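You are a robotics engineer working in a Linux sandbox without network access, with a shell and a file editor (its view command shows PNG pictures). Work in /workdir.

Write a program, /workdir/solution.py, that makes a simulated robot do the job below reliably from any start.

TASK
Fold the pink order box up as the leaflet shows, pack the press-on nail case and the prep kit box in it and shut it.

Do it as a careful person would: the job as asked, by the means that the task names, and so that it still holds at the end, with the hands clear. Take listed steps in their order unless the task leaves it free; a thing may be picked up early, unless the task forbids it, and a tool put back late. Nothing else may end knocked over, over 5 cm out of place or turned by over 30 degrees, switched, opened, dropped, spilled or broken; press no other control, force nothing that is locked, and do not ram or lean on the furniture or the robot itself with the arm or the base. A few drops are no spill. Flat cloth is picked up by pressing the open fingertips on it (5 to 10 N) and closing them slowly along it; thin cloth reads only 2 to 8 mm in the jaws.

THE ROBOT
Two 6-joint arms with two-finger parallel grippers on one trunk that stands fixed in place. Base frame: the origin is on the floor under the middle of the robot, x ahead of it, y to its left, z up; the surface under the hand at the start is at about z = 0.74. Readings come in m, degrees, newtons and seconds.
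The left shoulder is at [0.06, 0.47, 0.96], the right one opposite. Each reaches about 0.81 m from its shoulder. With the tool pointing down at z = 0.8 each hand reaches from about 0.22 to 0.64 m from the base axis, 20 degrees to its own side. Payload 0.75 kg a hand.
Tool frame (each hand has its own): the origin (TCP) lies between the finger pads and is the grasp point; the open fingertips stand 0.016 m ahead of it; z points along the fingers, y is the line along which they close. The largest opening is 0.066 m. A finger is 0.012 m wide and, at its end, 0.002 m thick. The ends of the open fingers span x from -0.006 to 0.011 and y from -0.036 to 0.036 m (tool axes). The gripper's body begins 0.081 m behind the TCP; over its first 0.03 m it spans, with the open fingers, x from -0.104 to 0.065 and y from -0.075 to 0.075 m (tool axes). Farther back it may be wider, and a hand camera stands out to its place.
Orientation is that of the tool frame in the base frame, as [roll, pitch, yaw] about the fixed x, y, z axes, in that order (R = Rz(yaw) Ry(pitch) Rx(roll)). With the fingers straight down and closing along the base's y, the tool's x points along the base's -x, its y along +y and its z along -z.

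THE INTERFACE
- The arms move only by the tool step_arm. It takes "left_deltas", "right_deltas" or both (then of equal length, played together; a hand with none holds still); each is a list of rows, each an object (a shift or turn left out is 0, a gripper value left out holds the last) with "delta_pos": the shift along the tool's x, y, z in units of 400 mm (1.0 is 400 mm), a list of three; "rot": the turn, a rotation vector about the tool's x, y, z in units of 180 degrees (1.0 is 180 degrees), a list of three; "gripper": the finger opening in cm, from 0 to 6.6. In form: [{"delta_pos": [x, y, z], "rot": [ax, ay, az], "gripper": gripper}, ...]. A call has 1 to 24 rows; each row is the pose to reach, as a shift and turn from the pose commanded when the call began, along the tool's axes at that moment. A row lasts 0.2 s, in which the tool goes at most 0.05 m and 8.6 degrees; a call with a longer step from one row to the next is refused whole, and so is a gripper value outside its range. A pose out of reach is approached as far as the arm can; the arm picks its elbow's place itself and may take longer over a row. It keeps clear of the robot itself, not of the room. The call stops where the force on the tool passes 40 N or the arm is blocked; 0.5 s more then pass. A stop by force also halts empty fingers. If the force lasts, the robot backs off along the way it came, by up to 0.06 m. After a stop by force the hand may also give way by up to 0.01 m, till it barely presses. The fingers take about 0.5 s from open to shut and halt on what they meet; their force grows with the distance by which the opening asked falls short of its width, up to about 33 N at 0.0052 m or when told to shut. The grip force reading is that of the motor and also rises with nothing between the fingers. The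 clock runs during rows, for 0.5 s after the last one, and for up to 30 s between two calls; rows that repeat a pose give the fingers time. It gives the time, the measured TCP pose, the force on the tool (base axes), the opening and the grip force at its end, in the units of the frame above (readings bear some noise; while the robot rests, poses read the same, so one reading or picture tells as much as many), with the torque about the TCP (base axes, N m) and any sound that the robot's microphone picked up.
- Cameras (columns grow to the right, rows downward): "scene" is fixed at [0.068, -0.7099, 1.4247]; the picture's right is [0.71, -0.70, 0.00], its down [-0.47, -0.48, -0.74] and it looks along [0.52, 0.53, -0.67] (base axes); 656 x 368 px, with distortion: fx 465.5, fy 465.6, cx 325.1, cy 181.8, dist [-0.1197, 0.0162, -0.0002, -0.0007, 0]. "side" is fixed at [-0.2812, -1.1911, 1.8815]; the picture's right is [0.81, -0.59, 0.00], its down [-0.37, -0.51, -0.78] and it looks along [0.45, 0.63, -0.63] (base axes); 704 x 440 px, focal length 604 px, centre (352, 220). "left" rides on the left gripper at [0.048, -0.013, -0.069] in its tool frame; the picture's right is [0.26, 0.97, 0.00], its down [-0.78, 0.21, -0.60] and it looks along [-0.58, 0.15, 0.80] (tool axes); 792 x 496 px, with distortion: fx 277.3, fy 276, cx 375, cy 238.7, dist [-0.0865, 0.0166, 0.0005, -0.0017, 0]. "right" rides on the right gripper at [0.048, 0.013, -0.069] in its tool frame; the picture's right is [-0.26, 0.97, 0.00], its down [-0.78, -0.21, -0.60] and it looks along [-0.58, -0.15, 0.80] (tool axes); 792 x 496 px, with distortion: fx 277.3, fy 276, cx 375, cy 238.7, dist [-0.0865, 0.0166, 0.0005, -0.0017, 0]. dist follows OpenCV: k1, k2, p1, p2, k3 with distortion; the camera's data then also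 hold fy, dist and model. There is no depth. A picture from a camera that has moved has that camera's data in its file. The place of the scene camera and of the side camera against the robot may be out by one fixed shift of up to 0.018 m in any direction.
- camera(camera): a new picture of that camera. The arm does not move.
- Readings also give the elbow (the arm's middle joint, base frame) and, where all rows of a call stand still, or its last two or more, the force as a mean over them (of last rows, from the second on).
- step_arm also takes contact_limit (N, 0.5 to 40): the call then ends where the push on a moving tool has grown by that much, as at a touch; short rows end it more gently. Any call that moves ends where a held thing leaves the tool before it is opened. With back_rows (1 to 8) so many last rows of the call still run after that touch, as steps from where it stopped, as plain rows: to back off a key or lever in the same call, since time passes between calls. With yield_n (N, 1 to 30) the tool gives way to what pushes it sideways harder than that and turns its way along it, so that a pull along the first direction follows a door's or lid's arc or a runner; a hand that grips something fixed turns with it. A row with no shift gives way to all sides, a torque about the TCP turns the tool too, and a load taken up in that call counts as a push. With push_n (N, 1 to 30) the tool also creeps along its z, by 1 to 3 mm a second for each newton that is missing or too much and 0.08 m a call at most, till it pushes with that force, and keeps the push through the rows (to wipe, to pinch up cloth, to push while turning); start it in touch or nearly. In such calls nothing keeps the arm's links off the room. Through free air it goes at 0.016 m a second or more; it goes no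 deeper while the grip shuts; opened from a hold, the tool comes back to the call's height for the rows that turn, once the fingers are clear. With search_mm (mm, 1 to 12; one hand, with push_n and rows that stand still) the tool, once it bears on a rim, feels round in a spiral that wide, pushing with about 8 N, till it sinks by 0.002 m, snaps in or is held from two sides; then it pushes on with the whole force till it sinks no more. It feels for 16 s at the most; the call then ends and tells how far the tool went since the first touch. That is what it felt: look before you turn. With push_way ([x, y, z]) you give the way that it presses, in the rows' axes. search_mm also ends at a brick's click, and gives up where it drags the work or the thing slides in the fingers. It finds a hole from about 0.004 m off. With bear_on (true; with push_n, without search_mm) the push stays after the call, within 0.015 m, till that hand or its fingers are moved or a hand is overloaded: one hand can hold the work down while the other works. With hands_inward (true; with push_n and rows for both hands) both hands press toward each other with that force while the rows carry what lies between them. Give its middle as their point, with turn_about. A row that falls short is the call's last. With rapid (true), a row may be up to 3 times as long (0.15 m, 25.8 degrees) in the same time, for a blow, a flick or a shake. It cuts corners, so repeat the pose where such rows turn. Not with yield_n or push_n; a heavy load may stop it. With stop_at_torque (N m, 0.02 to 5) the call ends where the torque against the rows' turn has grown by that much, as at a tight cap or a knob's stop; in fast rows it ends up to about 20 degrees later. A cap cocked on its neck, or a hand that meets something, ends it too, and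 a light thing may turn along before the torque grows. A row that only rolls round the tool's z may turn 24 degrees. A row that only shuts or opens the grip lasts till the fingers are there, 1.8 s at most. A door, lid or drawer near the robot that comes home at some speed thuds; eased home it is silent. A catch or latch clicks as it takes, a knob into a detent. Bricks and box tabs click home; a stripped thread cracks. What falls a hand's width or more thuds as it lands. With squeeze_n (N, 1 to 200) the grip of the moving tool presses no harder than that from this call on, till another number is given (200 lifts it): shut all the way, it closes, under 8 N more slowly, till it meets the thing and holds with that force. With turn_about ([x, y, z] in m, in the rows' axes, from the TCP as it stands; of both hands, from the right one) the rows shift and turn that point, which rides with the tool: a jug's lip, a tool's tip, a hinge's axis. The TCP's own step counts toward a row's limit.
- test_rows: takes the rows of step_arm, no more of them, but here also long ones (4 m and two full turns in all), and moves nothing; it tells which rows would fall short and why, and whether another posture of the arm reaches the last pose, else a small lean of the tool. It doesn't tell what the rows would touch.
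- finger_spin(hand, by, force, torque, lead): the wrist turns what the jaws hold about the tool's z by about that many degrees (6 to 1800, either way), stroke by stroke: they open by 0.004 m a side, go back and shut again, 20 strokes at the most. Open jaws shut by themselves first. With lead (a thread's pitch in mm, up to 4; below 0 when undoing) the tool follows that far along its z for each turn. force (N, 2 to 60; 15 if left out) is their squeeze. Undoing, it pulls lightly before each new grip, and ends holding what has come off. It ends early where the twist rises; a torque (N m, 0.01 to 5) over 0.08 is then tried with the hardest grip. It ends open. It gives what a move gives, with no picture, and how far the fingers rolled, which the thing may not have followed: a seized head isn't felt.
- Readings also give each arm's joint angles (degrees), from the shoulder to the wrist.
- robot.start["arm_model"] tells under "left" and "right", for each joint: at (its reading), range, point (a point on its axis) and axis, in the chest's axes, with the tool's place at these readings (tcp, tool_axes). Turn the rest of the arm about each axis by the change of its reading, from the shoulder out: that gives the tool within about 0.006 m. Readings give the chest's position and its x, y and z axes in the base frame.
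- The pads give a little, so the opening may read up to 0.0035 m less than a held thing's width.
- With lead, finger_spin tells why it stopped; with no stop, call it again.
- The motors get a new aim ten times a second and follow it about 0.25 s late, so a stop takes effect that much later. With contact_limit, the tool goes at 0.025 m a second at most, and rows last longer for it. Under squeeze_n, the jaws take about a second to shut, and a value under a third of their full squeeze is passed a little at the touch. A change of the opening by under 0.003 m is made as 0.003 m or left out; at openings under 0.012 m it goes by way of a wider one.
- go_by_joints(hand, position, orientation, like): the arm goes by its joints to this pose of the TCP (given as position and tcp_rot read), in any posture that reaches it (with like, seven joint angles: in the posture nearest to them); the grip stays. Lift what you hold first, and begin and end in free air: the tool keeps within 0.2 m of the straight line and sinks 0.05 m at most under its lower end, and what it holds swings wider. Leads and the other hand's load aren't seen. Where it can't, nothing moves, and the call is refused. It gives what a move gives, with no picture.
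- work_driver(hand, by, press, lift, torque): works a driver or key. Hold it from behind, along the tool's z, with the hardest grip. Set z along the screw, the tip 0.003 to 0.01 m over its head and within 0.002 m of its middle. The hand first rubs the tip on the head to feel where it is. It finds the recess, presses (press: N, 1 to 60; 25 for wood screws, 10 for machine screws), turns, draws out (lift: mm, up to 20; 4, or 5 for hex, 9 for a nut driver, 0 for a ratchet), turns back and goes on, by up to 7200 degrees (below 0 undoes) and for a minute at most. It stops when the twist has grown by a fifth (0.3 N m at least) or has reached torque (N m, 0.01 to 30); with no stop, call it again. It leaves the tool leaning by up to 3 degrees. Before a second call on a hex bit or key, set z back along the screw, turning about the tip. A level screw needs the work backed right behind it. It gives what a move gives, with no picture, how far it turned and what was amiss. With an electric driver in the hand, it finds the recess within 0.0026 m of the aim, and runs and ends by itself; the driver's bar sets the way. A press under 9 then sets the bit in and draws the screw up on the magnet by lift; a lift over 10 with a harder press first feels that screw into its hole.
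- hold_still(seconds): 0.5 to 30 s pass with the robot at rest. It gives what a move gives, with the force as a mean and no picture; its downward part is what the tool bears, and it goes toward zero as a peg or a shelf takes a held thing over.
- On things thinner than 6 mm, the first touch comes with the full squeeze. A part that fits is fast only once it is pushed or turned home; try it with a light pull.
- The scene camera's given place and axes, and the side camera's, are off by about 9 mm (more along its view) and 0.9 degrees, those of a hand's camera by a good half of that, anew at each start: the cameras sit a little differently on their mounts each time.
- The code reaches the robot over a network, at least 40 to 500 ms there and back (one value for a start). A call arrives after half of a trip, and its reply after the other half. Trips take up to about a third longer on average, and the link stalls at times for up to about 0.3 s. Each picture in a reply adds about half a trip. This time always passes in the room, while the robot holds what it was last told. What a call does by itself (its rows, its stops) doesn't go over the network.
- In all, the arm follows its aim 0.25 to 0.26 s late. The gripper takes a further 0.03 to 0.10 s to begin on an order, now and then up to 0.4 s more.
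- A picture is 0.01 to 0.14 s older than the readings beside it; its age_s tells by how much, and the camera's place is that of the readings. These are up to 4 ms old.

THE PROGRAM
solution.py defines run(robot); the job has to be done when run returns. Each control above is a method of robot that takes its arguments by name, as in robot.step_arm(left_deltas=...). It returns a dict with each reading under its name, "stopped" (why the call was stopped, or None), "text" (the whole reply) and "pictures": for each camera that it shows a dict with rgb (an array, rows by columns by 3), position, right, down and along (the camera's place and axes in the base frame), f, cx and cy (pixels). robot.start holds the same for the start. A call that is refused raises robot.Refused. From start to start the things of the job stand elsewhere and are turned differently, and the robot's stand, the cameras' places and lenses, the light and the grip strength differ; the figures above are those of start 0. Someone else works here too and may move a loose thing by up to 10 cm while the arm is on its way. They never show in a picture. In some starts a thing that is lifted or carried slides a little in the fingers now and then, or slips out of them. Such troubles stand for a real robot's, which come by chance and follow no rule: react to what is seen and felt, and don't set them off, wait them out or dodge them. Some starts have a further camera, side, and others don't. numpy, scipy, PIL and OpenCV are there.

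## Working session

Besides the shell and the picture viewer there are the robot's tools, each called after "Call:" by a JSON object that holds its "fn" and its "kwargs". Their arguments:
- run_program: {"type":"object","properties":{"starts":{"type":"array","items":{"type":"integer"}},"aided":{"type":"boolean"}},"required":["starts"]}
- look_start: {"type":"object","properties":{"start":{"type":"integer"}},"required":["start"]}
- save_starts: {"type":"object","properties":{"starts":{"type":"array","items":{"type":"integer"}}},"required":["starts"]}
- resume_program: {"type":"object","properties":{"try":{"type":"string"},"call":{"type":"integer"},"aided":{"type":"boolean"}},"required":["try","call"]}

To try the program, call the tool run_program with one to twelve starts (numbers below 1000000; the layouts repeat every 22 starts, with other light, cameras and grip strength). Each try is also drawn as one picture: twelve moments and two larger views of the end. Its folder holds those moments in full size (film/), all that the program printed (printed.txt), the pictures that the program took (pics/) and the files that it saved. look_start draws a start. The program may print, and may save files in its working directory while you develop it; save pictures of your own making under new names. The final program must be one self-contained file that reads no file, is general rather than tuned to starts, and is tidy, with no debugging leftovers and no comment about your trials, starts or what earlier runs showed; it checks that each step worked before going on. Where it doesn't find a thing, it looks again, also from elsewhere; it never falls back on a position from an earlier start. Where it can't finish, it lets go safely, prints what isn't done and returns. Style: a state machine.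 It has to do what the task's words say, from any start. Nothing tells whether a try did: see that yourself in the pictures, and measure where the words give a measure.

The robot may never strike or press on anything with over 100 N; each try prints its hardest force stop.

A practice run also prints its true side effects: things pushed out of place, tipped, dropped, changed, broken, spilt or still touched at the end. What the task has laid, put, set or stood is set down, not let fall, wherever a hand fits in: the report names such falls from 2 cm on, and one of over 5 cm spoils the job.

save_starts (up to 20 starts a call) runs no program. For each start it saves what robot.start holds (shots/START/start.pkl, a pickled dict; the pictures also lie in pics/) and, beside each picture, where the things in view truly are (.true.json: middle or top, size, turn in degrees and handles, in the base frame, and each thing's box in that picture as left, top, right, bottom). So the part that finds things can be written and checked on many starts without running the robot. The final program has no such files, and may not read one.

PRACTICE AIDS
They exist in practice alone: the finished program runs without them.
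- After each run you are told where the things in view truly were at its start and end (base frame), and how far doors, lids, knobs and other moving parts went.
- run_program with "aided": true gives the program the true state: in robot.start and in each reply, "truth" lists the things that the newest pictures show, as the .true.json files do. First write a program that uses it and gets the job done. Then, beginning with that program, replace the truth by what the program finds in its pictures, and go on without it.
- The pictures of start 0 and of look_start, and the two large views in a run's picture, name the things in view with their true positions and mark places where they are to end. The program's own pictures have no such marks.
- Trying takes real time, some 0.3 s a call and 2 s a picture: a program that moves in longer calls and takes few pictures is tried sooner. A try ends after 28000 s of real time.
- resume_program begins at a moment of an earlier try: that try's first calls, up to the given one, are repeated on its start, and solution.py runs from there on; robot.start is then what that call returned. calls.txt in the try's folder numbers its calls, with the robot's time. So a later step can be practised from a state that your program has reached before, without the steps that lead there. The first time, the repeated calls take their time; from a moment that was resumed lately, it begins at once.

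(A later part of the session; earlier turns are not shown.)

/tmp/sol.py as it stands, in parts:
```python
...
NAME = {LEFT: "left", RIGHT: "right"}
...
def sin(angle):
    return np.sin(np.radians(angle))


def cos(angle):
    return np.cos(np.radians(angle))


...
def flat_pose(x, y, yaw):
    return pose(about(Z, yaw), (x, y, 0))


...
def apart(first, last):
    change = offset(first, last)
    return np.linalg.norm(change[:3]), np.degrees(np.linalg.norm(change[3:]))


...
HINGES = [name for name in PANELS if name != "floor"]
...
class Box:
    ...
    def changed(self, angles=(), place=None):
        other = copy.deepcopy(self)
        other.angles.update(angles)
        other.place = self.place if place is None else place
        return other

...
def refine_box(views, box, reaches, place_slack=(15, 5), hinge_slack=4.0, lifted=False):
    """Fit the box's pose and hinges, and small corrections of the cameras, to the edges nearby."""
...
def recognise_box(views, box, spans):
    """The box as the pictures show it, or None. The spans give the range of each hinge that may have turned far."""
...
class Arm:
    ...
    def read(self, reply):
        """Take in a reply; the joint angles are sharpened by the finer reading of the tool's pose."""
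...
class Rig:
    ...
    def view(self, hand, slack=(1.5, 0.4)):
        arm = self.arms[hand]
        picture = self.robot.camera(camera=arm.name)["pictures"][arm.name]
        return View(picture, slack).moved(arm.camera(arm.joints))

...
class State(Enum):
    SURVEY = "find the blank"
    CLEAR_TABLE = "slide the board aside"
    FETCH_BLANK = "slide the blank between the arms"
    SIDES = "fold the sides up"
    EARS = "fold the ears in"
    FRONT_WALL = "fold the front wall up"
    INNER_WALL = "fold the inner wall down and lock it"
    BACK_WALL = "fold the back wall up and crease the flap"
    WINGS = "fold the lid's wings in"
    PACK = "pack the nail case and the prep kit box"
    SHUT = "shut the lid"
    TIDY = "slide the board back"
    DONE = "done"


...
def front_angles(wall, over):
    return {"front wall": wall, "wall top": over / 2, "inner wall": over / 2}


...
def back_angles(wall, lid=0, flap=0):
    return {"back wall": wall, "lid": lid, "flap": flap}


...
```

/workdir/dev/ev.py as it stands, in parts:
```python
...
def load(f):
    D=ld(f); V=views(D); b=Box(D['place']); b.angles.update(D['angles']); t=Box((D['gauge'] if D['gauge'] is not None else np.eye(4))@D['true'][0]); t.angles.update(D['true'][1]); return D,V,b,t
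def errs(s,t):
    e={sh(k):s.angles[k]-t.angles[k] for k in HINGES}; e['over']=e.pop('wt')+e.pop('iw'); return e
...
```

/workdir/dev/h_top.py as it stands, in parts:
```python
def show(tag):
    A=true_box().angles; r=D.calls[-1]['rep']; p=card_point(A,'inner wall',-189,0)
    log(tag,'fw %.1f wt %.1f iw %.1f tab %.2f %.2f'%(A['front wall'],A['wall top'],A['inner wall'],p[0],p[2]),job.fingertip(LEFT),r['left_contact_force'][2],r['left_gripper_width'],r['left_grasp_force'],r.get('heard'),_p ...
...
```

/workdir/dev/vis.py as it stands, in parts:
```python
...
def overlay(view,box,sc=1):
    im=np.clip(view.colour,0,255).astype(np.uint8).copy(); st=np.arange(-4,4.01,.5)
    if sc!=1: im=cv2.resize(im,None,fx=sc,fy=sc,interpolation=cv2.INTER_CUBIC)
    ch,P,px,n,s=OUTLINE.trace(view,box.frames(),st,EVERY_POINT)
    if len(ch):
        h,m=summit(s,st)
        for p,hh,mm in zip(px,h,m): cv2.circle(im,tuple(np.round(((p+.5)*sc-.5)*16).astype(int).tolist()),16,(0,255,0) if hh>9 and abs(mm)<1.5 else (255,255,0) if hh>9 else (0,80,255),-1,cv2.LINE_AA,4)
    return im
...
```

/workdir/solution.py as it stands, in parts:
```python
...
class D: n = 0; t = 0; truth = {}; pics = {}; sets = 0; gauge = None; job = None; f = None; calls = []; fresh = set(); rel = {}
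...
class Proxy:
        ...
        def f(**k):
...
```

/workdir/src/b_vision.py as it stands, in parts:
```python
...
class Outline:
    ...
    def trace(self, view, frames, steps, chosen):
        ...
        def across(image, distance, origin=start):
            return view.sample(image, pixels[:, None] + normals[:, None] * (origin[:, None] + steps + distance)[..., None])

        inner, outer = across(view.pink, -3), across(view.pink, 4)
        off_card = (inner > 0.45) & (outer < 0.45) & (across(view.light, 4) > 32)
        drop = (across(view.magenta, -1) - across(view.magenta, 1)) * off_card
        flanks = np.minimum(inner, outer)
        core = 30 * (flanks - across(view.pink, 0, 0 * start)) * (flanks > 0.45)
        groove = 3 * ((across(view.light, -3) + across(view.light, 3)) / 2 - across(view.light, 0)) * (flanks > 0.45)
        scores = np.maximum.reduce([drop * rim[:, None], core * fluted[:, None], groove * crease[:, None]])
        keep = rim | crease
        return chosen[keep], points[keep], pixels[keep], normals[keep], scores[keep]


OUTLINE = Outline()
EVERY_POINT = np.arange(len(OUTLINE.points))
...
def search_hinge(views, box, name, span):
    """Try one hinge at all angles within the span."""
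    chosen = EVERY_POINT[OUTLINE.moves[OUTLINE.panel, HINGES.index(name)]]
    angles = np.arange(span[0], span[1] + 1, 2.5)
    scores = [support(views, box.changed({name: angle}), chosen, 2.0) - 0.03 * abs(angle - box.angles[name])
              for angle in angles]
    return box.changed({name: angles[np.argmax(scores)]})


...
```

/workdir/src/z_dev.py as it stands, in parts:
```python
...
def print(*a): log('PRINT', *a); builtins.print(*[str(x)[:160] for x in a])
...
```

```bash
cd /workdir; cat src/z_dev.py dev/ev.py dev/vis.py dev/mk.py dev/build.py dev/cl.py; ls runs
```

```text
# ================================================================ DEV HARNESS
import pickle, io, time, traceback, builtins, os
CFG = dict(resume=None, stop=None, truth=1, maxset=4, state=None, hook=None)
#CFG#
np.set_printoptions(precision=1, suppress=True, linewidth=200)
_TN = {'lid flap': 'flap', 'left lid wing': 'left wing', 'right lid wing': 'right wing'}
class D: n = 0; t = 0; truth = {}; pics = {}; sets = 0; gauge = None; job = None; f = None; calls = []; fresh = set(); rel = {}
def log(*a):
    if D.f is None: D.f = open('log.txt', 'a')
    D.f.write(f'[{D.n} {D.t:.0f}] ' + ' '.join(str(x) for x in a) + '\n'); D.f.flush()
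def print(*a): log('PRINT', *a); builtins.print(*[str(x)[:160] for x in a])
def _sh(n): return ''.join(w[0] for w in n.split()) if n != 'lid' else 'lid'
def true_box():
    b = Box(np.eye(4)); b.z = 0; b.tilt = 0
    for n, t in D.truth.items():
        if n == 'pink order box': b.place = flat_pose(t['centre'][0] * 1000, t['centre'][1] * 1000, t['yaw'] + 90); b.tilt = t.get('tilt')
        elif 'now' in t and _TN.get(n[15:], n[15:]) in HINGES: b.angles[_TN.get(n[15:], n[15:])] = t['now']
    return b
def _p(M): return f'({M[0,3]:.1f} {M[1,3]:.1f} {yaw_of(M):.1f})'
def _ang(b): return ' '.join(f'{_sh(k)}={v:.0f}' for k, v in b.angles.items() if abs(v) > 1.5)
class Proxy:
    Refused = Exception
    def __init__(s, r): s.r = r; s.start = r.start; s.Refused = r.Refused; s.note(r.start)
    def note(s, rep):
        D.t = rep.get('time_s', D.t)
        tr = rep.get('truth') or []
        if isinstance(tr, dict): tr = tr.get('things', [])
        D.fresh = {t['name'] for t in tr}
        for t in tr:
            o = D.truth.get(t['name'])
            if o and t['name'] in ('press-on nail case', 'prep kit box') and 'order board' in D.truth:
                b = [x for x in tr if x['name'] == 'order board']; rel = np.subtract(t['centre'], (b[0] if b else D.truth['order board'])['centre']) * 1000; old = D.rel.get(t['name'])
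                if b and old is not None and np.abs(rel - old).max() > 8 and D.job.state.value[:4] != 'pack' and not D.job.packed: log('MOVED', t['name'], old, '->', rel)
                if b: D.rel[t['name']] = rel
            D.truth[t['name']] = t
    def __getattr__(s, name):
        def f(**k):
            rep = getattr(s.r, name)(**k); D.n += 1; s.note(rep)
            if name == 'camera': D.pics[k['camera']] = rep['pictures'][k['camera']]
            odd = {a: b for a, b in rep.items() if 'reach' in a or (a in ('stopped', 'heard') and b)}
            fs = [x.name + str(x.lineno) for x in traceback.extract_stack()[:-1] if x.filename == __file__ and not x.name.startswith('_') and x.name not in ('run', 'step', 'move', 'send')]
            if odd: log('ODD', '/'.join(fs), str(odd)[:200])
            if name != 'camera' and D.job is not None:
                tb = true_box()
                D.calls.append(dict(n=D.n, t=D.t, where=fs, box=(tb.place, tb.angles), est=D.job.box.place, rep={a: b for a, b in rep.items() if a not in ('text', 'truth', 'pictures')},
                                    goal={h: a.goal() for h, a in D.job.rig.arms.items()}))
            return rep
        return f
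_take = Rig.take_in
def _take_in(rig, rep):
    _take(rig, rep)
    if D.calls: D.calls[-1]['hand'] = {h: a.hand() for h, a in rig.arms.items()}
Rig.take_in = _take_in
class _P(pickle.Pickler):
    def persistent_id(s, o):
        if isinstance(o, Proxy): return ('robot', 0)
        if isinstance(o, Kind): return ('kind', o.name)
        if isinstance(o, State): return ('state', o.name)
        if isinstance(o, type) and o.__module__ == Job.__module__: return ('cls', o.__name__)
class _U(pickle.Unpickler):
    def persistent_load(s, p):
        return {'robot': lambda n: D.robot, 'kind': lambda n: {k.name: k for k in (CASE, KIT, BOARD)}[n], 'state': lambda n: State[n], 'cls': lambda n: globals()[n]}[p[0]](p[1])
def _dump(name, o):
    with open(name, 'wb') as f: _P(f).dump(o)
def _pack(views, names):
    return [dict(pic={k: (cv2.imencode('.png', v)[1] if k == 'rgb' else v) for k, v in D.pics[n].items()}, camera=v.camera, slack=v.slack) for v, n in zip(views, names)]
_view = Rig.view
def _rview(rig, hand, *a, **k):
    v = _view(rig, hand, *a, **k); v.name = NAME[hand]; v.pic = D.pics[v.name]; return v
Rig.view = _rview
def _pk(views):
    return [dict(pic={k: (cv2.imencode('.png', x)[1] if k == 'rgb' else x) for k, x in v.pic.items()}, camera=v.camera, slack=v.slack) for v in views if hasattr(v, 'pic')]
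_rec = recognise_box
def recognise_box(views, box, spans, *a, **k):
    t0 = time.process_time(); seen = _rec(views, box, spans, *a, **k); tb = true_box(); dt = time.process_time() - t0
    _dump(f'look_{D.n:04d}.pkl', dict(views=_pk(views), place=box.place, angles=box.angles, spans=spans, true=(tb.place, tb.angles) if D.truth else None, gauge=D.gauge, state=D.job.state.name))
    if not D.truth:
        log('LOOK', None if seen is None else _p(seen.place) + ' ' + _ang(seen), f'{dt:.1f}s'); return seen
    g = (D.gauge if D.gauge is not None else np.eye(4)) @ tb.place
    if seen is None: log('LOOK none; true', _p(g), _ang(tb))
    else: log('LOOK true', _p(g), _ang(tb), '| err', _p(inverse(g) @ seen.place), ' '.join(f'{_sh(k)}{seen.angles[k]-v:+.0f}' for k, v in tb.angles.items() if abs(seen.angles[k] - v) > 2.5), f'sup {support(views, seen):.0f} {dt:.1f}s', 'TILT' * (tb.tilt > 2))
    if CFG['truth']:
        ok = seen is not None and apart(seen.place, g)[0] < 6 and apart(seen.place, g)[1] < 3
        seen = box.changed(tb.angles, seen.place if ok else g)
    return seen
_find = find_thing
_KN = {'nail case': 'press-on nail case', 'prep kit box': 'prep kit box', 'board': 'order board'}
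def find_thing(views, kind, near, reach, *a, **k):
    seen = _find(views, kind, near, reach, *a, **k); t = D.truth.get(_KN[kind.name])
    g = None if t is None else (D.gauge if D.gauge is not None else np.eye(4)) @ flat_pose(t['centre'][0] * 1000, t['centre'][1] * 1000, t['yaw'] + 90)
    if _pk(views): _dump(f'thing_{D.n:04d}.pkl', dict(views=_pk(views), kind=kind.name, near=near, reach=reach, true=g, fresh=_KN[kind.name] in D.fresh))
    log('FIND', kind.name, None if seen is None else _p(seen), 'true', None if g is None else _p(g))
    if CFG['truth'] and g is not None and _KN[kind.name] in D.fresh and (seen is None or apart(seen, g)[0] > 12): log('  override'); return g
    return seen
_sight = Calibration.sight
def _csight(c, hand, blank):
    n = len(c.sightings); t0 = time.process_time(); b = _sight(c, hand, blank); tb = true_box(); a = c.rig.arms[hand]
    if D.truth and len(c.sightings) > n: D.gauge = b.place @ inverse(tb.place)
    log('SIGHT', NAME[hand], 'ok' if len(c.sightings) > n else 'FAIL', 'lay', c.lay, _p(b.place), 'true', _p(tb.place), 'mount', a.mount[:3, 3], f'{time.process_time()-t0:.1f}s')
    return b
Calibration.sight = _csight
_step = Job.step
class _Stop(Exception): pass
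def _jstep(job):
    _dump(f'ck_{D.n:04d}_{job.state.name}.pkl', (job, D.gauge, D.truth))
    log('STEP', job.state.name, job.visits[job.state] + 1, f'real {time.time()-D.t0:.0f}')
    if job.state.name == CFG['stop']: raise _Stop
    _step(job)
Job.step = _jstep
_off = Job.back_off
def _back_off(job):
    D.sets += 1; tb = true_box(); log('SETBACK at', traceback.format_exc(limit=-3).replace('\n', ' ').split('in ', 1)[-1][:0], 'true', _p(tb.place), _ang(tb))
    if D.sets > CFG['maxset']: raise _Stop
    _off(job)
Job.back_off = _back_off
def run(robot):
    D.t0 = time.time(); D.robot = Proxy(robot)
    try:
        if CFG['resume']:
            job, D.gauge, truth = _U(open(CFG['resume'], 'rb')).load(); D.truth = {**truth, **D.truth} if D.truth else {}; D.n = int(os.path.basename(CFG['resume'])[3:7])
            if CFG['state']: job.state = State[CFG['state']]
        else: job = Job(D.robot)
        D.job = job
        if CFG['hook']: globals()['job'] = job; exec(CFG['hook'], globals())
        job.run()
    except _Stop: log('STOP')
    except Exception: log(traceback.format_exc()); builtins.print(traceback.format_exc(limit=-2)[-400:])
    finally:
        tb = true_box(); log('END', _p(tb.place), _ang(tb), f'real {time.time()-D.t0:.0f}'); _dump('calls.pkl', D.calls)
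"""ev.py [glob] : evaluate recognise_box on saved looks"""
from t5 import *
import sol
from multiprocessing import Pool
def load(f):
    D=ld(f); V=views(D); b=Box(D['place']); b.angles.update(D['angles']); t=Box((D['gauge'] if D['gauge'] is not None else np.eye(4))@D['true'][0]); t.angles.update(D['true'][1]); return D,V,b,t
def errs(s,t):
    e={sh(k):s.angles[k]-t.angles[k] for k in HINGES}; e['over']=e.pop('wt')+e.pop('iw'); return e
def one(f):
    D,V,b,t=load(f); t0=time.process_time(); s=recognise_box(V,b,D['spans']); dt=time.process_time()-t0
    tag=f.split('runs/')[1].replace('_start','/').replace('look_0','').replace('.pkl','')+' '+D['state'][:6]
    if s is None: return tag+' NONE',{},99
    e=errs(s,t); P=inverse(t.place)@s.place; sup=support(V,s)
    return f"{tag} p({P[0,3]:.1f} {P[1,3]:.1f} {yaw_of(P):.1f}) sup {sup:.0f} {sup/lit_points(V,s):.2f} {dt:.1f}s "+' '.join(f'{k}{v:+.0f}' for k,v in e.items() if abs(v)>3.5),e,max(abs(v) for k,v in e.items())
if __name__=='__main__':
    fs=sorted(f for g in (sys.argv[2:] or ['*']) for f in glob.glob(f'/workdir/runs/{g}/look_*.pkl') if ld(f)['true'] is not None); lim=float(sys.argv[1])
    R=Pool(2).map(one,fs)
    for r in R:
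        if r[2]>lim: print(r[0])
    print(len(R),'looks')
import sys; sys.path.insert(0,'/workdir/dev')
import build,pickle,time,glob,json
build.load()
from sol import *
np.set_printoptions(precision=1,suppress=True,linewidth=200)
TN={'back wall':'back wall','front wall':'front wall','wall top':'wall top','inner wall':'inner wall','lid':'lid','lid flap':'flap'}
for s in('left','right'):
    for k in('side','front ear','back ear'): TN[f'{s} {k}']=f'{s} {k}'
    TN[f'{s} lid wing']=f'{s} wing'
def true_box(tr,old=None):
    b=old.changed() if old else Box(np.eye(4))
    for t in tr:
        if t['name']=='pink order box': b.place=flat_pose(t['centre'][0]*1000,t['centre'][1]*1000,t['yaw']+90)
        elif 'now' in t and t['name'][15:] in TN: b.angles[TN[t['name'][15:]]]=t['now']
    return b
def overlay(view,box,sc=1):
    im=np.clip(view.colour,0,255).astype(np.uint8).copy(); st=np.arange(-4,4.01,.5)
    if sc!=1: im=cv2.resize(im,None,fx=sc,fy=sc,interpolation=cv2.INTER_CUBIC)
    ch,P,px,n,s=OUTLINE.trace(view,box.frames(),st,EVERY_POINT)
    if len(ch):
        h,m=summit(s,st)
        for p,hh,mm in zip(px,h,m): cv2.circle(im,tuple(np.round(((p+.5)*sc-.5)*16).astype(int).tolist()),16,(0,255,0) if hh>9 and abs(mm)<1.5 else (255,255,0) if hh>9 else (0,80,255),-1,cv2.LINE_AA,4)
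    return im
def show(ims,cols=2,sc=1.0):
    h=max(i.shape[0] for i in ims);w=max(i.shape[1] for i in ims); W=np.zeros((h*((len(ims)+cols-1)//cols),w*cols,3),np.uint8)
    for k,i in enumerate(ims): W[k//cols*h:,k%cols*w:][:i.shape[0],:i.shape[1]]=i
    cv2.imwrite('/workdir/v.png',cv2.resize(W,None,fx=sc,fy=sc,interpolation=cv2.INTER_AREA)[...,::-1])
def mm(M): M=M.copy(); M[:3,3]=M[:3,3]*1000-TABLE_TOP; return M
def short(n): return ''.join(w[0] for w in n.split())
"""mk.py [resume=RUN:CALL] [stop=STATE] [truth=0/1] [maxset=N] [state=S] [hook=file]  -> dev solution.py"""
import sys,glob; sys.path.insert(0,'/workdir/dev'); import build
cfg={}
for a in sys.argv[1:]:
    k,v=a.split('=',1)
    if k=='resume':
        r,st,n=v.split(':'); v=glob.glob(f'/workdir/runs/{int(r):03d}_start{st}/ck_{int(n):04d}_*.pkl')[-1]; print(v)
    if k=='hook': v=open(v).read()
    cfg[k]=int(v) if v.lstrip('-').isdigit() else v
s=build.source(True).replace('#CFG#',f'CFG.update({cfg!r})'); compile(s,'s','exec'); open('/workdir/solution.py','w').write(s)
import sys,glob
def source(dev=False):
    fs=sorted(glob.glob('/workdir/src/[a-y]_*.py'))+(['/workdir/src/z_dev.py'] if dev else [])
    return ''.join(open(f).read() for f in fs)
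def load():
    import types; m=types.ModuleType('sol'); sys.modules['sol']=m; open('/tmp/sol.py','w').write(source()); exec(compile(source(),'/tmp/sol.py','exec'),m.__dict__); return m
if __name__=='__main__': open('/workdir/solution.py','w').write(source())
"""cl.py RUN START FROM TO [hinges]: per-call table"""
from vis import *
class U(pickle.Unpickler):
    def persistent_load(s,p):
        import sol
        return {'robot':lambda n:None,'kind':lambda n:{k.name:k for k in(CASE,KIT,BOARD)}[n],'state':lambda n:State[n],'cls':lambda n:getattr(sol,n)}[p[0]](p[1])
def ld(f): return U(open(f,'rb')).load()
def rdir(r,s): return f'/workdir/runs/{int(r):03d}_start{s}'
def sh(n): return short(n) if n!='lid' else 'lid'
if __name__=='__main__':
    d=rdir(*sys.argv[1:3]); C=ld(d+'/calls.pkl'); a,b=map(int,sys.argv[3:5]); prev=None
    for c in C:
        P,A=c['box']
        if a<=c['n']<=b:
            ck=[f for f in sorted(glob.glob(d+'/ck_*.pkl')) if int(f.split('ck_')[1][:4])<=c['n']][-1]; G=ld(ck)[1]; G=np.eye(4) if G is None else G
            o=f"{c['n']} {'/'.join(w for w in c['where'][1:3] if not w.startswith('travel'))[-22:]:22} B{P[0,3]:.0f},{P[1,3]:.0f},{yaw_of(P):.0f}"
            for h in NAME:
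                if prev is None or apart(c['hand'][h],prev['hand'][h])[0]>0.5 or apart(c['goal'][h],prev['goal'][h])[0]>0.5:
                    t=apply(inverse(G@P)@c['hand'][h],FINGERTIP); e=c['est'][:3,:3].T@(apply(c['hand'][h],FINGERTIP)-apply(c['goal'][h],FINGERTIP))
                    o+=f" {NAME[h][0].upper()}({t[0]:.0f},{t[1]:.0f},{t[2]:.1f}) e({e[0]:.0f},{e[1]:.0f},{e[2]:.0f}) w{c['rep'][NAME[h]+'_gripper_width']*1000:.0f}"
            o+=' '+' '.join(f'{sh(k)}={v:.0f}' for k,v in A.items() if prev is None and abs(v)>1.5 or prev is not None and abs(v-prev['box'][1][k])>1.5)
            print(o); prev=c
003_start0
004_start8
005_start16
006_start16
007_start16
008_start16
009_start16
010_start16
011_start16
012_start16
013_start16
014_start16
015_start16
016_start16
017_start16
018_start16
019_start16
020_start16
021_start16
022_start16
023_start16
024_start16
025_start16
026_start16
027_start16
028_start16
029_start16
030_start16
031_start16
032_start16
033_start16
034_start16
035_start16
036_start16
037_start16
038_start16
039_start16
040_start16
041_start16
042_start16
043_start16
044_start16
045_start16
046_start16
047_start16
048_start16
049_start16
050_start16
051_start16
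052_start16
053_start16
054_start0
054_start16
054_start7
055_start0
055_start12
055_start19
055_start3
055_start7
056_start0
056_start10
056_start12
056_start16
056_start3
056_start7
057_start3
058_start12
059_start12
060_start12
061_start10
062_start10
```

```bash
cd /workdir/dev; cat t5.py; time python3 ev.py 6
```

```text
from cl import *
def views(D): return [View({**v['pic'],'rgb':cv2.imdecode(v['pic']['rgb'],1)},v['slack']).moved(v['camera']) for v in D['views']]
if __name__=='__main__':
    ims=[]
    for f in sorted(glob.glob('/workdir/runs/055_*/thing_*.pkl')):
        if 'start3' in f: continue
        D=ld(f); v=views(D)[0]; k=BOARD; ft=k.feature(v); s,p=match_thing(v,ft,k,D['near'],150,2.5,np.arange(-90,90,4)); s2,p2=match_thing(v,ft,k,p[:3,3],12,1.0,yaw_of(p)+np.arange(-4,4.1,1))
        print(f[18:],round(s,2),round(s2,2),(p2-D['true'])[:2,3],round(yaw_of(p2))); ims.append(np.clip(v.colour,0,255).astype(np.uint8))
    show(ims[:4],2,0.55)
054/7/127 SIDES p(-0.4 -0.4 0.4) sup 588 0.91 1.5s fw-8
054/7/140 SIDES p(-0.2 -1.7 -0.3) sup 628 0.87 1.5s fw-6
056/0/071 SIDES p(0.0 -0.6 -0.3) sup 767 0.87 1.4s fw-15 rbe+5 over-4
056/0/087 SIDES p(0.4 -0.8 0.5) sup 727 0.89 1.5s fw-10
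056/0/104 SIDES p(0.2 -0.3 0.6) sup 697 0.97 1.4s fw-9
056/0/223 FRONT_ p(0.3 1.0 0.1) sup 452 0.61 1.2s fw-49 over-23
056/0/248 INNER_ p(1.0 1.1 -0.1) sup 448 0.72 2.1s lfe-13 rfe-13 over+8
056/0/283 WINGS p(1.7 -0.6 0.0) sup 451 0.81 0.6s lfe-8 rfe-9 over-5
056/0/299 WINGS p(1.7 -0.5 0.2) sup 467 0.79 0.9s lfe-9 rfe-9 over-5
056/0/315 WINGS p(1.9 0.1 0.5) sup 457 0.76 0.9s lfe-8 rfe-9 over-5
056/10/100 SIDES p(-0.3 -0.2 -0.6) sup 670 0.85 0.7s over-6
056/10/225 INNER_ p(-0.0 -0.5 -0.4) sup 454 0.79 1.5s lfe+8 rfe+7
056/10/248 INNER_ p(-0.3 0.2 -0.3) sup 465 0.80 1.3s lfe+9 rfe+6
056/10/272 INNER_ p(-0.4 -0.3 0.0) sup 460 0.78 1.3s lfe+12 rfe+6
056/10/295 INNER_ p(-0.5 0.5 0.0) sup 452 0.77 1.4s lfe+9 rfe+6
056/10/318 INNER_ p(-0.6 0.2 0.3) sup 524 0.77 1.7s lfe+6 rfe+6
056/12/186 INNER_ p(1.0 -0.4 -0.6) sup 465 0.71 1.6s lfe-13 rfe-9 over+9
056/12/221 WINGS p(0.1 0.1 -0.4) sup 432 0.70 0.4s rfe-9 over-4
056/12/236 WINGS p(0.0 1.0 -0.3) sup 441 0.71 0.6s rfe-9 lw-101
056/16/160 FRONT_ p(-0.6 0.8 -1.0) sup 593 0.83 1.0s over-7
056/16/235 INNER_ p(0.7 0.4 -0.3) sup 448 0.74 1.7s lfe-15 rfe-13 over+8
056/16/286 WINGS p(0.5 0.1 -0.5) sup 402 0.73 0.9s lw-103 over-4
056/3/213 INNER_ p(1.8 2.1 -0.7) sup 473 0.72 1.5s lfe-15 rfe-14 over+8
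056/3/280 WINGS p(0.9 -0.8 -0.4) sup 421 0.66 0.9s rw-99
056/7/115 SIDES p(0.5 -0.0 0.6) sup 716 0.88 0.6s over+7
056/7/230 INNER_ p(1.3 0.5 -0.2) sup 491 0.74 1.6s lfe-13 rfe-14 over+8
056/7/265 WINGS p(-0.1 -1.4 0.1) sup 475 0.80 0.6s rfe-9 over-4
056/7/281 WINGS p(0.5 -0.5 -0.3) sup 504 0.76 0.8s rfe-9 over-4
057/3/349 SHUT p(1.8 0.3 -0.2) sup 273 0.73 1.5s f-32 lbe-6 rbe-4
061/10/187 FRONT_ p(0.7 0.3 -0.2) sup 439 0.64 1.1s fw-16 over-12
061/10/210 INNER_ p(0.5 -0.1 -0.2) sup 440 0.78 1.5s lfe+6 rfe+5
061/10/238 INNER_ p(0.8 0.3 -0.4) sup 470 0.73 1.7s lfe-13 rfe-12 over+8
062/10/251 INNER_ p(0.6 0.1 -0.6) sup 483 0.74 1.6s lfe-13 rfe-12 over+9
94 looks
real	1m0.195s
user	1m53.619s
sys	0m0.596s
```

```bash
cd /workdir/dev; cat > o12.py <<'E'
from ev import *
ims=[]
for a in sys.argv[1:]:
    r,s,n=a.split('/'); D,V,b,t=load(f'/workdir/runs/{r}_start{s}/look_{int(n):04d}.pkl'); s=recognise_box(V,b,D['spans'])
    t=refine_box(V,t,(8,5,4,3),hinge_slack=1).box
    for v in V: ims+= [overlay(v,t)[:330,100:700],overlay(v,s)[:330,100:700]]
show(ims,2,1)
E
python3 o12.py 056/12/236 056/0/223
```

```text
(no output)
```

View /workdir/v.png

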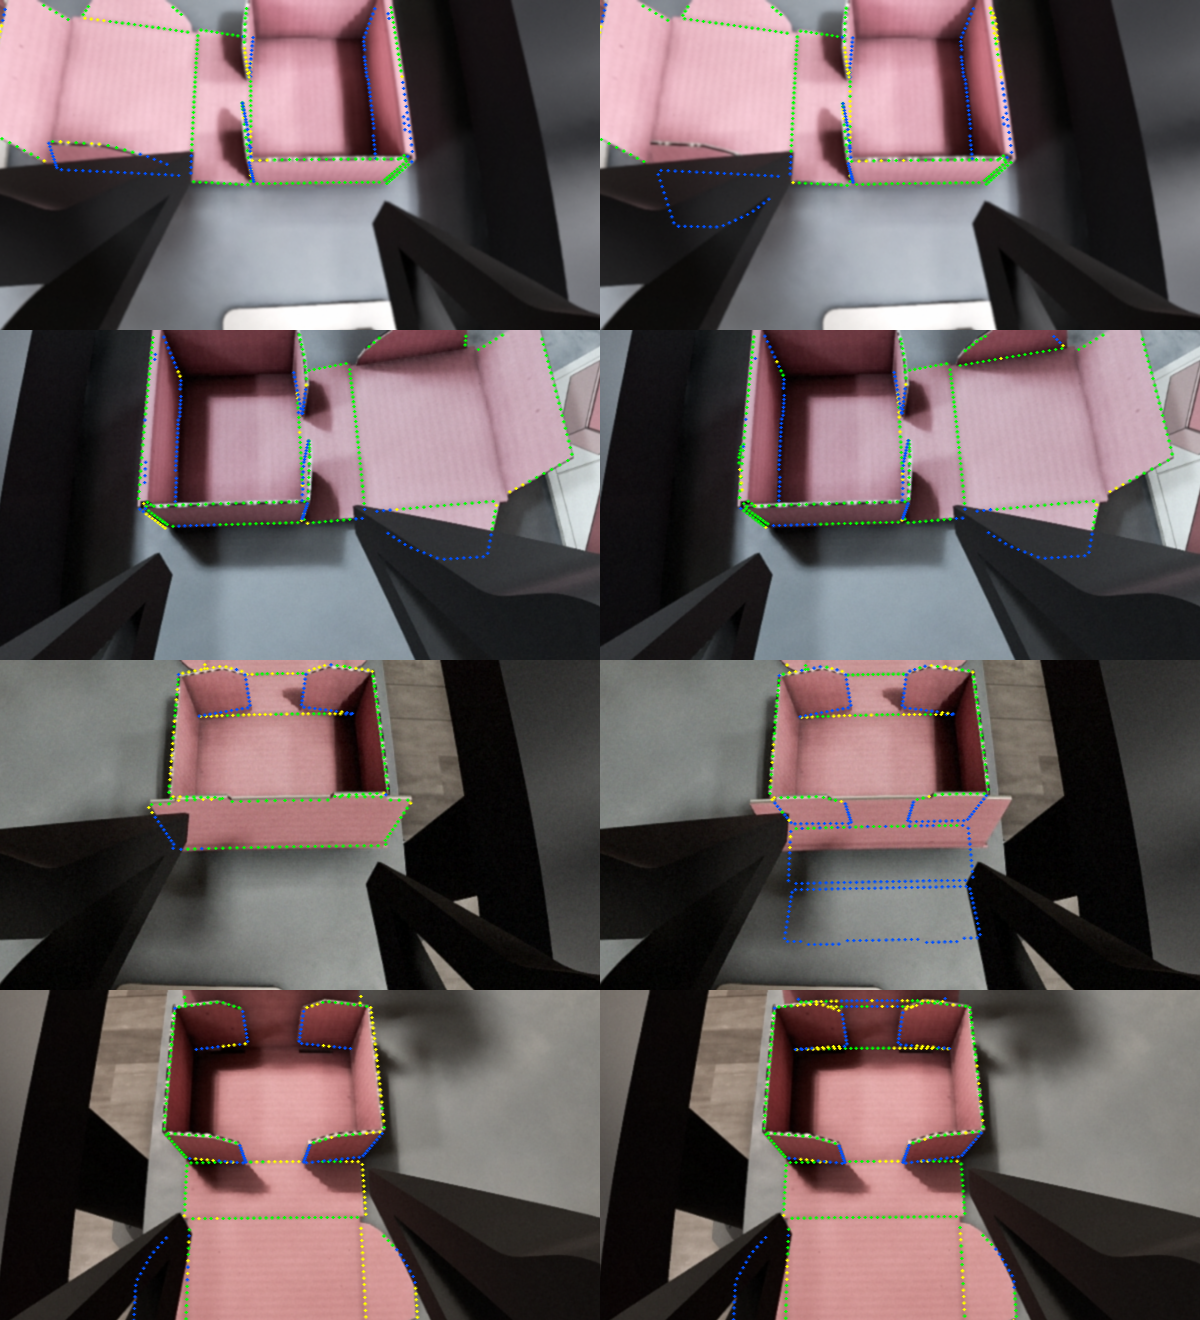

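```bash
cd /workdir; cp -r src /tmp/src_bak_ctx; python3 - <<'E'
p='src/b_vision.py'; s=open(p).read()
s=s.replace("""        groove = 3 * ((across(view.light, -3) + across(view.light, 3)) / 2 - across(view.light, 0)) * (flanks > 0.45)
""","""        groove = 3 * (np.minimum(across(view.light, -3), across(view.light, 3)) - across(view.light, 0)) * (flanks > 0.45)
""")
open(p,'w').write(s)
E
cd dev; python3 ev.py 6 | grep -v "INNER_.*lfe" 
```

```text
054/7/114 SIDES p(-0.0 -0.1 0.0) sup 547 0.75 1.3s ls+4 lfe+7
056/0/283 WINGS p(1.5 -0.6 -0.0) sup 435 0.78 0.6s lfe-8 rfe-9 over-6
056/0/299 WINGS p(1.5 -0.4 0.2) sup 456 0.77 0.8s lfe-8 rfe-9 over-5
056/0/315 WINGS p(1.8 0.2 0.5) sup 447 0.74 1.0s lfe-8 rfe-9 over-5
056/10/126 EARS p(-0.9 0.3 -0.3) sup 628 0.79 1.3s over-6
056/10/167 EARS p(-0.7 -0.2 -0.5) sup 604 0.77 1.4s over-6
056/12/221 WINGS p(0.0 0.1 -0.4) sup 408 0.66 0.5s rfe-9 over-5
056/12/236 WINGS p(-0.1 0.8 -0.4) sup 430 0.69 1.0s rfe-9 lw-80 over-4
056/12/252 WINGS p(0.0 -0.3 -0.1) sup 404 0.65 0.9s lfe-8 over-5
056/16/286 WINGS p(0.4 0.2 -0.5) sup 391 0.72 0.9s lw-103 over-4
056/3/280 WINGS p(0.8 -0.5 -0.4) sup 419 0.64 0.9s rw-99 over-4
056/7/265 WINGS p(-0.4 -1.5 0.1) sup 478 0.79 0.7s lfe-9 rfe-9 over-5
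056/7/281 WINGS p(0.4 -0.4 -0.3) sup 499 0.75 0.9s rfe-9 over-4
056/7/297 WINGS p(-0.1 -1.4 -0.0) sup 461 0.72 0.8s lfe-8 over-4
057/3/349 SHUT p(1.8 0.3 -0.2) sup 273 0.73 1.8s f-32 lbe-6 rbe-4
94 looks
```

```bash
cd /workdir/dev; sed -i 's/\[:330,100:700\]/[:250,50:750]/g' o12.py; python3 o12.py 056/16/286 056/3/280
```

```text
(no output)
```

View /workdir/v.png

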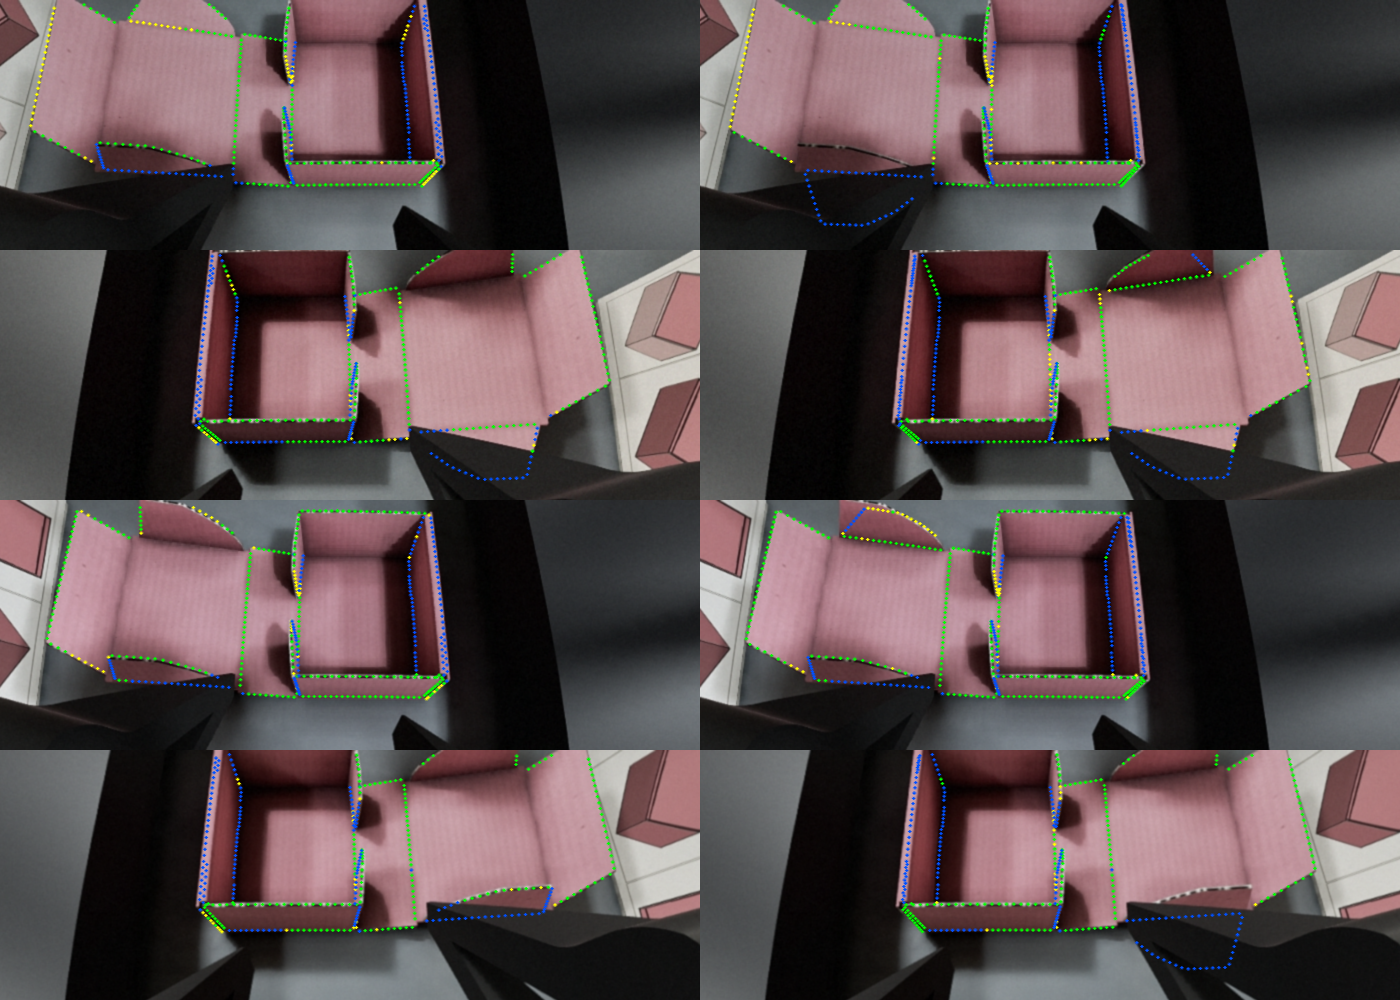

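```bash
cd /workdir; python3 - <<'E'
p='src/b_vision.py'; s=open(p).read()
s=s.replace("""        groove = 3 * (np.minimum(across(view.light, -3), across(view.light, 3)) - across(view.light, 0)) * (flanks > 0.45)
""","""        banks = across(view.light, -3), across(view.light, 3)
        groove = (3 * (np.minimum(*banks) - across(view.light, 0)) - np.abs(np.subtract(*banks))) * (flanks > 0.45)
""")
s=s.replace("""    chosen = EVERY_POINT[OUTLINE.moves[OUTLINE.panel, HINGES.index(name)]]
""","""    chosen = EVERY_POINT[OUTLINE.moves[OUTLINE.neighbour, HINGES.index(name)]]
""")
open(p,'w').write(s)
E
cd dev; python3 ev.py 4.5 | grep -v "INNER_.*lfe" 
```

```text
054/7/140 SIDES p(-0.1 -1.9 -0.2) sup 544 0.73 1.1s lfe-5
056/0/283 WINGS p(1.4 -0.5 -0.0) sup 424 0.76 0.5s lfe-8 rfe-8 over-6
056/0/299 WINGS p(1.5 -0.4 0.2) sup 447 0.75 0.9s lfe-8 rfe-9 over-5
056/0/315 WINGS p(1.7 0.1 0.5) sup 442 0.73 1.0s lfe-8 rfe-9 over-5
056/10/100 SIDES p(-0.1 -0.7 -0.7) sup 606 0.78 0.6s over-5
056/10/126 EARS p(-0.8 0.4 -0.3) sup 600 0.76 1.3s over-6
056/10/141 EARS p(-0.8 0.5 -0.6) sup 601 0.75 0.9s over-6
056/10/167 EARS p(-0.7 -0.2 -0.5) sup 573 0.74 1.2s over-7
056/12/221 WINGS p(-0.1 0.2 -0.4) sup 399 0.64 0.5s rfe-9 over-5
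056/12/236 WINGS p(-0.1 0.7 -0.3) sup 410 0.65 0.8s rfe-9 over-4
056/12/252 WINGS p(0.1 -0.3 -0.1) sup 393 0.63 0.8s lfe-8 over-5
056/16/160 FRONT_ p(-0.6 0.4 -1.0) sup 517 0.72 1.0s over-6
056/16/179 FRONT_ p(-0.3 1.2 -0.2) sup 504 0.71 1.1s over-5
056/7/265 WINGS p(-0.4 -1.5 0.1) sup 474 0.78 0.7s lfe-9 rfe-9 over-4
056/7/281 WINGS p(0.5 -0.4 -0.3) sup 487 0.73 0.9s rfe-9 over-4
056/7/297 WINGS p(-0.1 -1.3 -0.0) sup 455 0.71 1.0s lfe-8 over-4
057/3/349 SHUT p(1.8 0.3 -0.2) sup 273 0.73 1.4s f-32 lbe-6 rbe-4
94 looks
```

```bash
cd /workdir/dev; cat > ev2.py <<'E'
"""decision-relevant errors, and robustness against wrong priors"""
from ev import *
def one2(f):
    D,V,b,t=load(f); tag=f.split('runs/')[1].replace('_start','/').replace('look_0','').replace('.pkl','')+' '+D['state'][:5]; out=[]; rng=np.random.default_rng(len(f)+int(f[-7:-4]))
    s=recognise_box(V,b,D['spans']); vals=[(k.split(' ',1)[-1] if k[:4] in('left','righ') else k,t.angles[k],s.angles[k]-t.angles[k]) for k in HINGES]
    # claim a step worked that didn't
    st=D['state']; claims={'SIDES':[{f'{n} side':88} for n in NAME.values()],'EARS':[{f'{n} {e} ear':83 for n in NAME.values()} for e in('front','back')],'FRONT_WALL':[front_angles(42,45),front_angles(90,180)],'INNER_WALL':[front_angles(90,180)],'BACK_WALL':[back_angles(15,0,55)],'WINGS':[{f'{n} wing':92} for n in NAME.values()]+[back_angles(88,89,88)]}.get(st,[])
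    for c in claims:
        if max(abs(t.angles[k]-v) for k,v in c.items())<25: continue
        sp=dict(D['spans']); sp.update({k:(-35 if 'ear' in k else -5,105) for k in c}); r=recognise_box(V,b.changed(c),sp)
        e={} if r is None else errs(r,t); bad=' '.join(f'{k}{v:+.0f}' for k,v in e.items() if abs(v)>(17 if 'fe' in k else 10))
        if r is None or bad: out.append(f'{tag} claim {[sh(k) for k in c]}: '+('None' if r is None else bad))
    a=rng.uniform(0,360); r=recognise_box(V,b.changed(place=b.place@flat_pose(90*cos(a),90*sin(a),rng.uniform(-15,15))),D['spans'])
    if r is None or apart(r.place,t.place)[0]>4 or max(abs(v) for v in errs(r,s).values())>8: out.append(f'{tag} moved: '+('None' if r is None else f'{np.array(apart(r.place,t.place))} '+' '.join(f'{k}{v:+.0f}' for k,v in errs(r,s).items() if abs(v)>8)))
    return vals,out
if __name__=='__main__':
    fs=sorted(f for g in (sys.argv[1:] or ['*']) for f in glob.glob(f'/workdir/runs/{g}/look_*.pkl') if ld(f)['true'] is not None)
    R=Pool(2).map(one2,fs); allv=sum((r[0] for r in R),[])
    for k in sorted({v[0] for v in allv}):
        for lo,hi in((-40,10),(10,70),(70,200)):
            e=np.array([v[2] for v in allv if v[0]==k and lo<=v[1]<hi])
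            if len(e): print(f'{k:11}{lo:4} n{len(e):3} mean {e.mean():+.1f} sd {e.std():.1f} [{e.min():+.1f} {e.max():+.1f}]')
    for r in R:
        for o in r[1]: print(o)
E
time python3 ev2.py
```

```text
back ear    -40 n 72 mean +0.5 sd 1.0 [-1.3 +3.7]
back ear     70 n116 mean -0.6 sd 1.0 [-6.1 +1.4]
back wall   -40 n 71 mean +0.6 sd 0.4 [-0.2 +1.8]
back wall    10 n 21 mean -0.1 sd 0.6 [-1.2 +1.0]
back wall    70 n  2 mean -0.7 sd 1.1 [-1.8 +0.4]
flap        -40 n 71 mean +1.8 sd 0.6 [+0.4 +3.6]
flap         10 n 21 mean -0.4 sd 1.3 [-3.2 +2.2]
flap         70 n  2 mean -15.9 sd 15.9 [-31.9 +0.0]
front ear   -40 n 58 mean -0.3 sd 1.2 [-5.3 +1.8]
front ear    70 n130 mean -1.2 sd 3.9 [-9.2 +8.2]
front wall  -40 n 50 mean +0.3 sd 0.7 [-1.2 +3.2]
front wall   10 n 13 mean +0.6 sd 0.8 [-1.0 +1.7]
front wall   70 n 31 mean +0.8 sd 1.5 [-1.3 +3.6]
inner wall  -40 n 56 mean +0.9 sd 6.3 [-4.8 +21.2]
inner wall   10 n  4 mean +29.4 sd 10.8 [+14.8 +44.9]
inner wall   70 n 34 mean -6.3 sd 19.3 [-62.5 +25.9]
lid         -40 n 92 mean +0.1 sd 0.9 [-2.2 +2.0]
lid          70 n  2 mean -0.8 sd 0.4 [-1.1 -0.4]
side        -40 n 16 mean +0.3 sd 1.7 [-1.3 +3.8]
side         10 n  2 mean +0.2 sd 0.1 [+0.1 +0.4]
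side         70 n170 mean -0.1 sd 0.6 [-2.0 +1.3]
wall top    -40 n 50 mean -0.7 sd 1.3 [-5.7 +2.7]
wall top     10 n 15 mean -26.5 sd 9.7 [-46.8 -11.6]
wall top     70 n 29 mean -12.2 sd 20.2 [-66.4 +0.0]
wing        -40 n167 mean +0.1 sd 0.8 [-1.7 +3.3]
wing         70 n 21 mean -0.0 sd 0.7 [-1.4 +0.9]
056/0/185 FRONT claim ['fw', 'wt', 'iw']: fw+97 over+73
056/0/185 FRONT claim ['fw', 'wt', 'iw']: over+169
056/0/204 FRONT claim ['fw', 'wt', 'iw']: fw+97 over+72
056/0/204 FRONT claim ['fw', 'wt', 'iw']: over+163
056/0/283 WINGS claim ['lw']: lw+74
056/0/283 WINGS claim ['rw']: rw+32
056/0/283 WINGS claim ['bw', 'lid', 'f']: bw+77 lid+82 f+14
056/0/299 WINGS claim ['rw']: rw+59
056/0/299 WINGS claim ['bw', 'lid', 'f']: bw+79 lid+82 f+14 lw-14
056/0/315 WINGS claim ['bw', 'lid', 'f']: bw+80 lid+86 rw+16
056/10/186 FRONT claim ['fw', 'wt', 'iw']: fw+102 over+68
056/12/221 WINGS claim ['lw']: lw+74
056/12/221 WINGS claim ['rw']: rw+23
056/12/221 WINGS claim ['bw', 'lid', 'f']: bw+79 lid+82 f+13
056/12/236 WINGS claim ['bw', 'lid', 'f']: bw+80 lid+83 f+10 lw+19
056/12/252 WINGS claim ['bw', 'lid', 'f']: bw+80 lid+83 rw+16
056/16/160 FRONT claim ['fw', 'wt', 'iw']: fw+96 over+78
056/16/160 FRONT claim ['fw', 'wt', 'iw']: fw+102 over+77
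056/16/179 FRONT claim ['fw', 'wt', 'iw']: fw+96 over+78
056/16/179 FRONT claim ['fw', 'wt', 'iw']: fw+102 over+77
056/16/198 FRONT claim ['fw', 'wt', 'iw']: fw+97 over+63
056/16/198 FRONT claim ['fw', 'wt', 'iw']: fw+102 over+62
056/16/211 FRONT claim ['fw', 'wt', 'iw']: over+99
056/16/270 WINGS claim ['lw']: lw+93
056/16/270 WINGS claim ['rw']: rw+25
056/16/270 WINGS claim ['bw', 'lid', 'f']: bw+79 lid+44 f+51
056/16/286 WINGS claim ['bw', 'lid', 'f']: bw+80 lid+86 f+42 lw+16
056/16/302 WINGS claim ['bw', 'lid', 'f']: bw+81 lid+89 f+36 rw+18
056/3/169 FRONT claim ['fw', 'wt', 'iw']: fw+96 over+76
056/3/169 FRONT claim ['fw', 'wt', 'iw']: over+161
056/3/248 WINGS claim ['lw']: lw+68
056/3/264 WINGS claim ['bw', 'lid', 'f']: bw+81 lid+86 f+40 lw+17
056/3/280 WINGS claim ['bw', 'lid', 'f']: bw+81 lid+59 f+40 rw-51
056/7/186 FRONT claim ['fw', 'wt', 'iw']: fw+96 over+76
056/7/186 FRONT claim ['fw', 'wt', 'iw']: fw+101 over+74
056/7/265 WINGS claim ['lw']: lw+69
056/7/265 WINGS claim ['bw', 'lid', 'f']: bw+79 lid+83 f+10
056/7/281 WINGS claim ['bw', 'lid', 'f']: bw+80 lid+82 f+12 lw+13
056/7/297 WINGS claim ['bw', 'lid', 'f']: bw+81 lid+85 rw+16
real	2m58.467s
user	5m37.107s
sys	0m0.710s
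```

```bash
cd /workdir/dev; cat > o13.py <<'E'
from ev import *
ims=[]
for f in ['056_start0/look_0283','056_start12/look_0221','056_start16/look_0179','056_start3/look_0169','056_start7/look_0265','056_start10/look_0186']:
    D,V,b,t=load(f'/workdir/runs/{f}.pkl')
    for v in V[:1]+V[1:]*(len(ims)<0):
        ref=np.median(v.light[v.pink>0.6]); c=np.clip((v.pink-0.4)/0.2,-1,1); c=np.where(c>0,c*(v.light>25),c*(v.light>0.5*ref)); print(f,ref)
        ims+=[np.clip(v.colour,0,255).astype(np.uint8),np.repeat((c*127+128).astype(np.uint8)[...,None],3,2)]
show(ims,4,0.4)
E
python3 o13.py
```

```text
056_start0/look_0283 158.66469
056_start12/look_0221 193.77206
056_start16/look_0179 115.77609
056_start3/look_0169 143.01147
056_start7/look_0265 144.1465
056_start10/look_0186 125.124146
```

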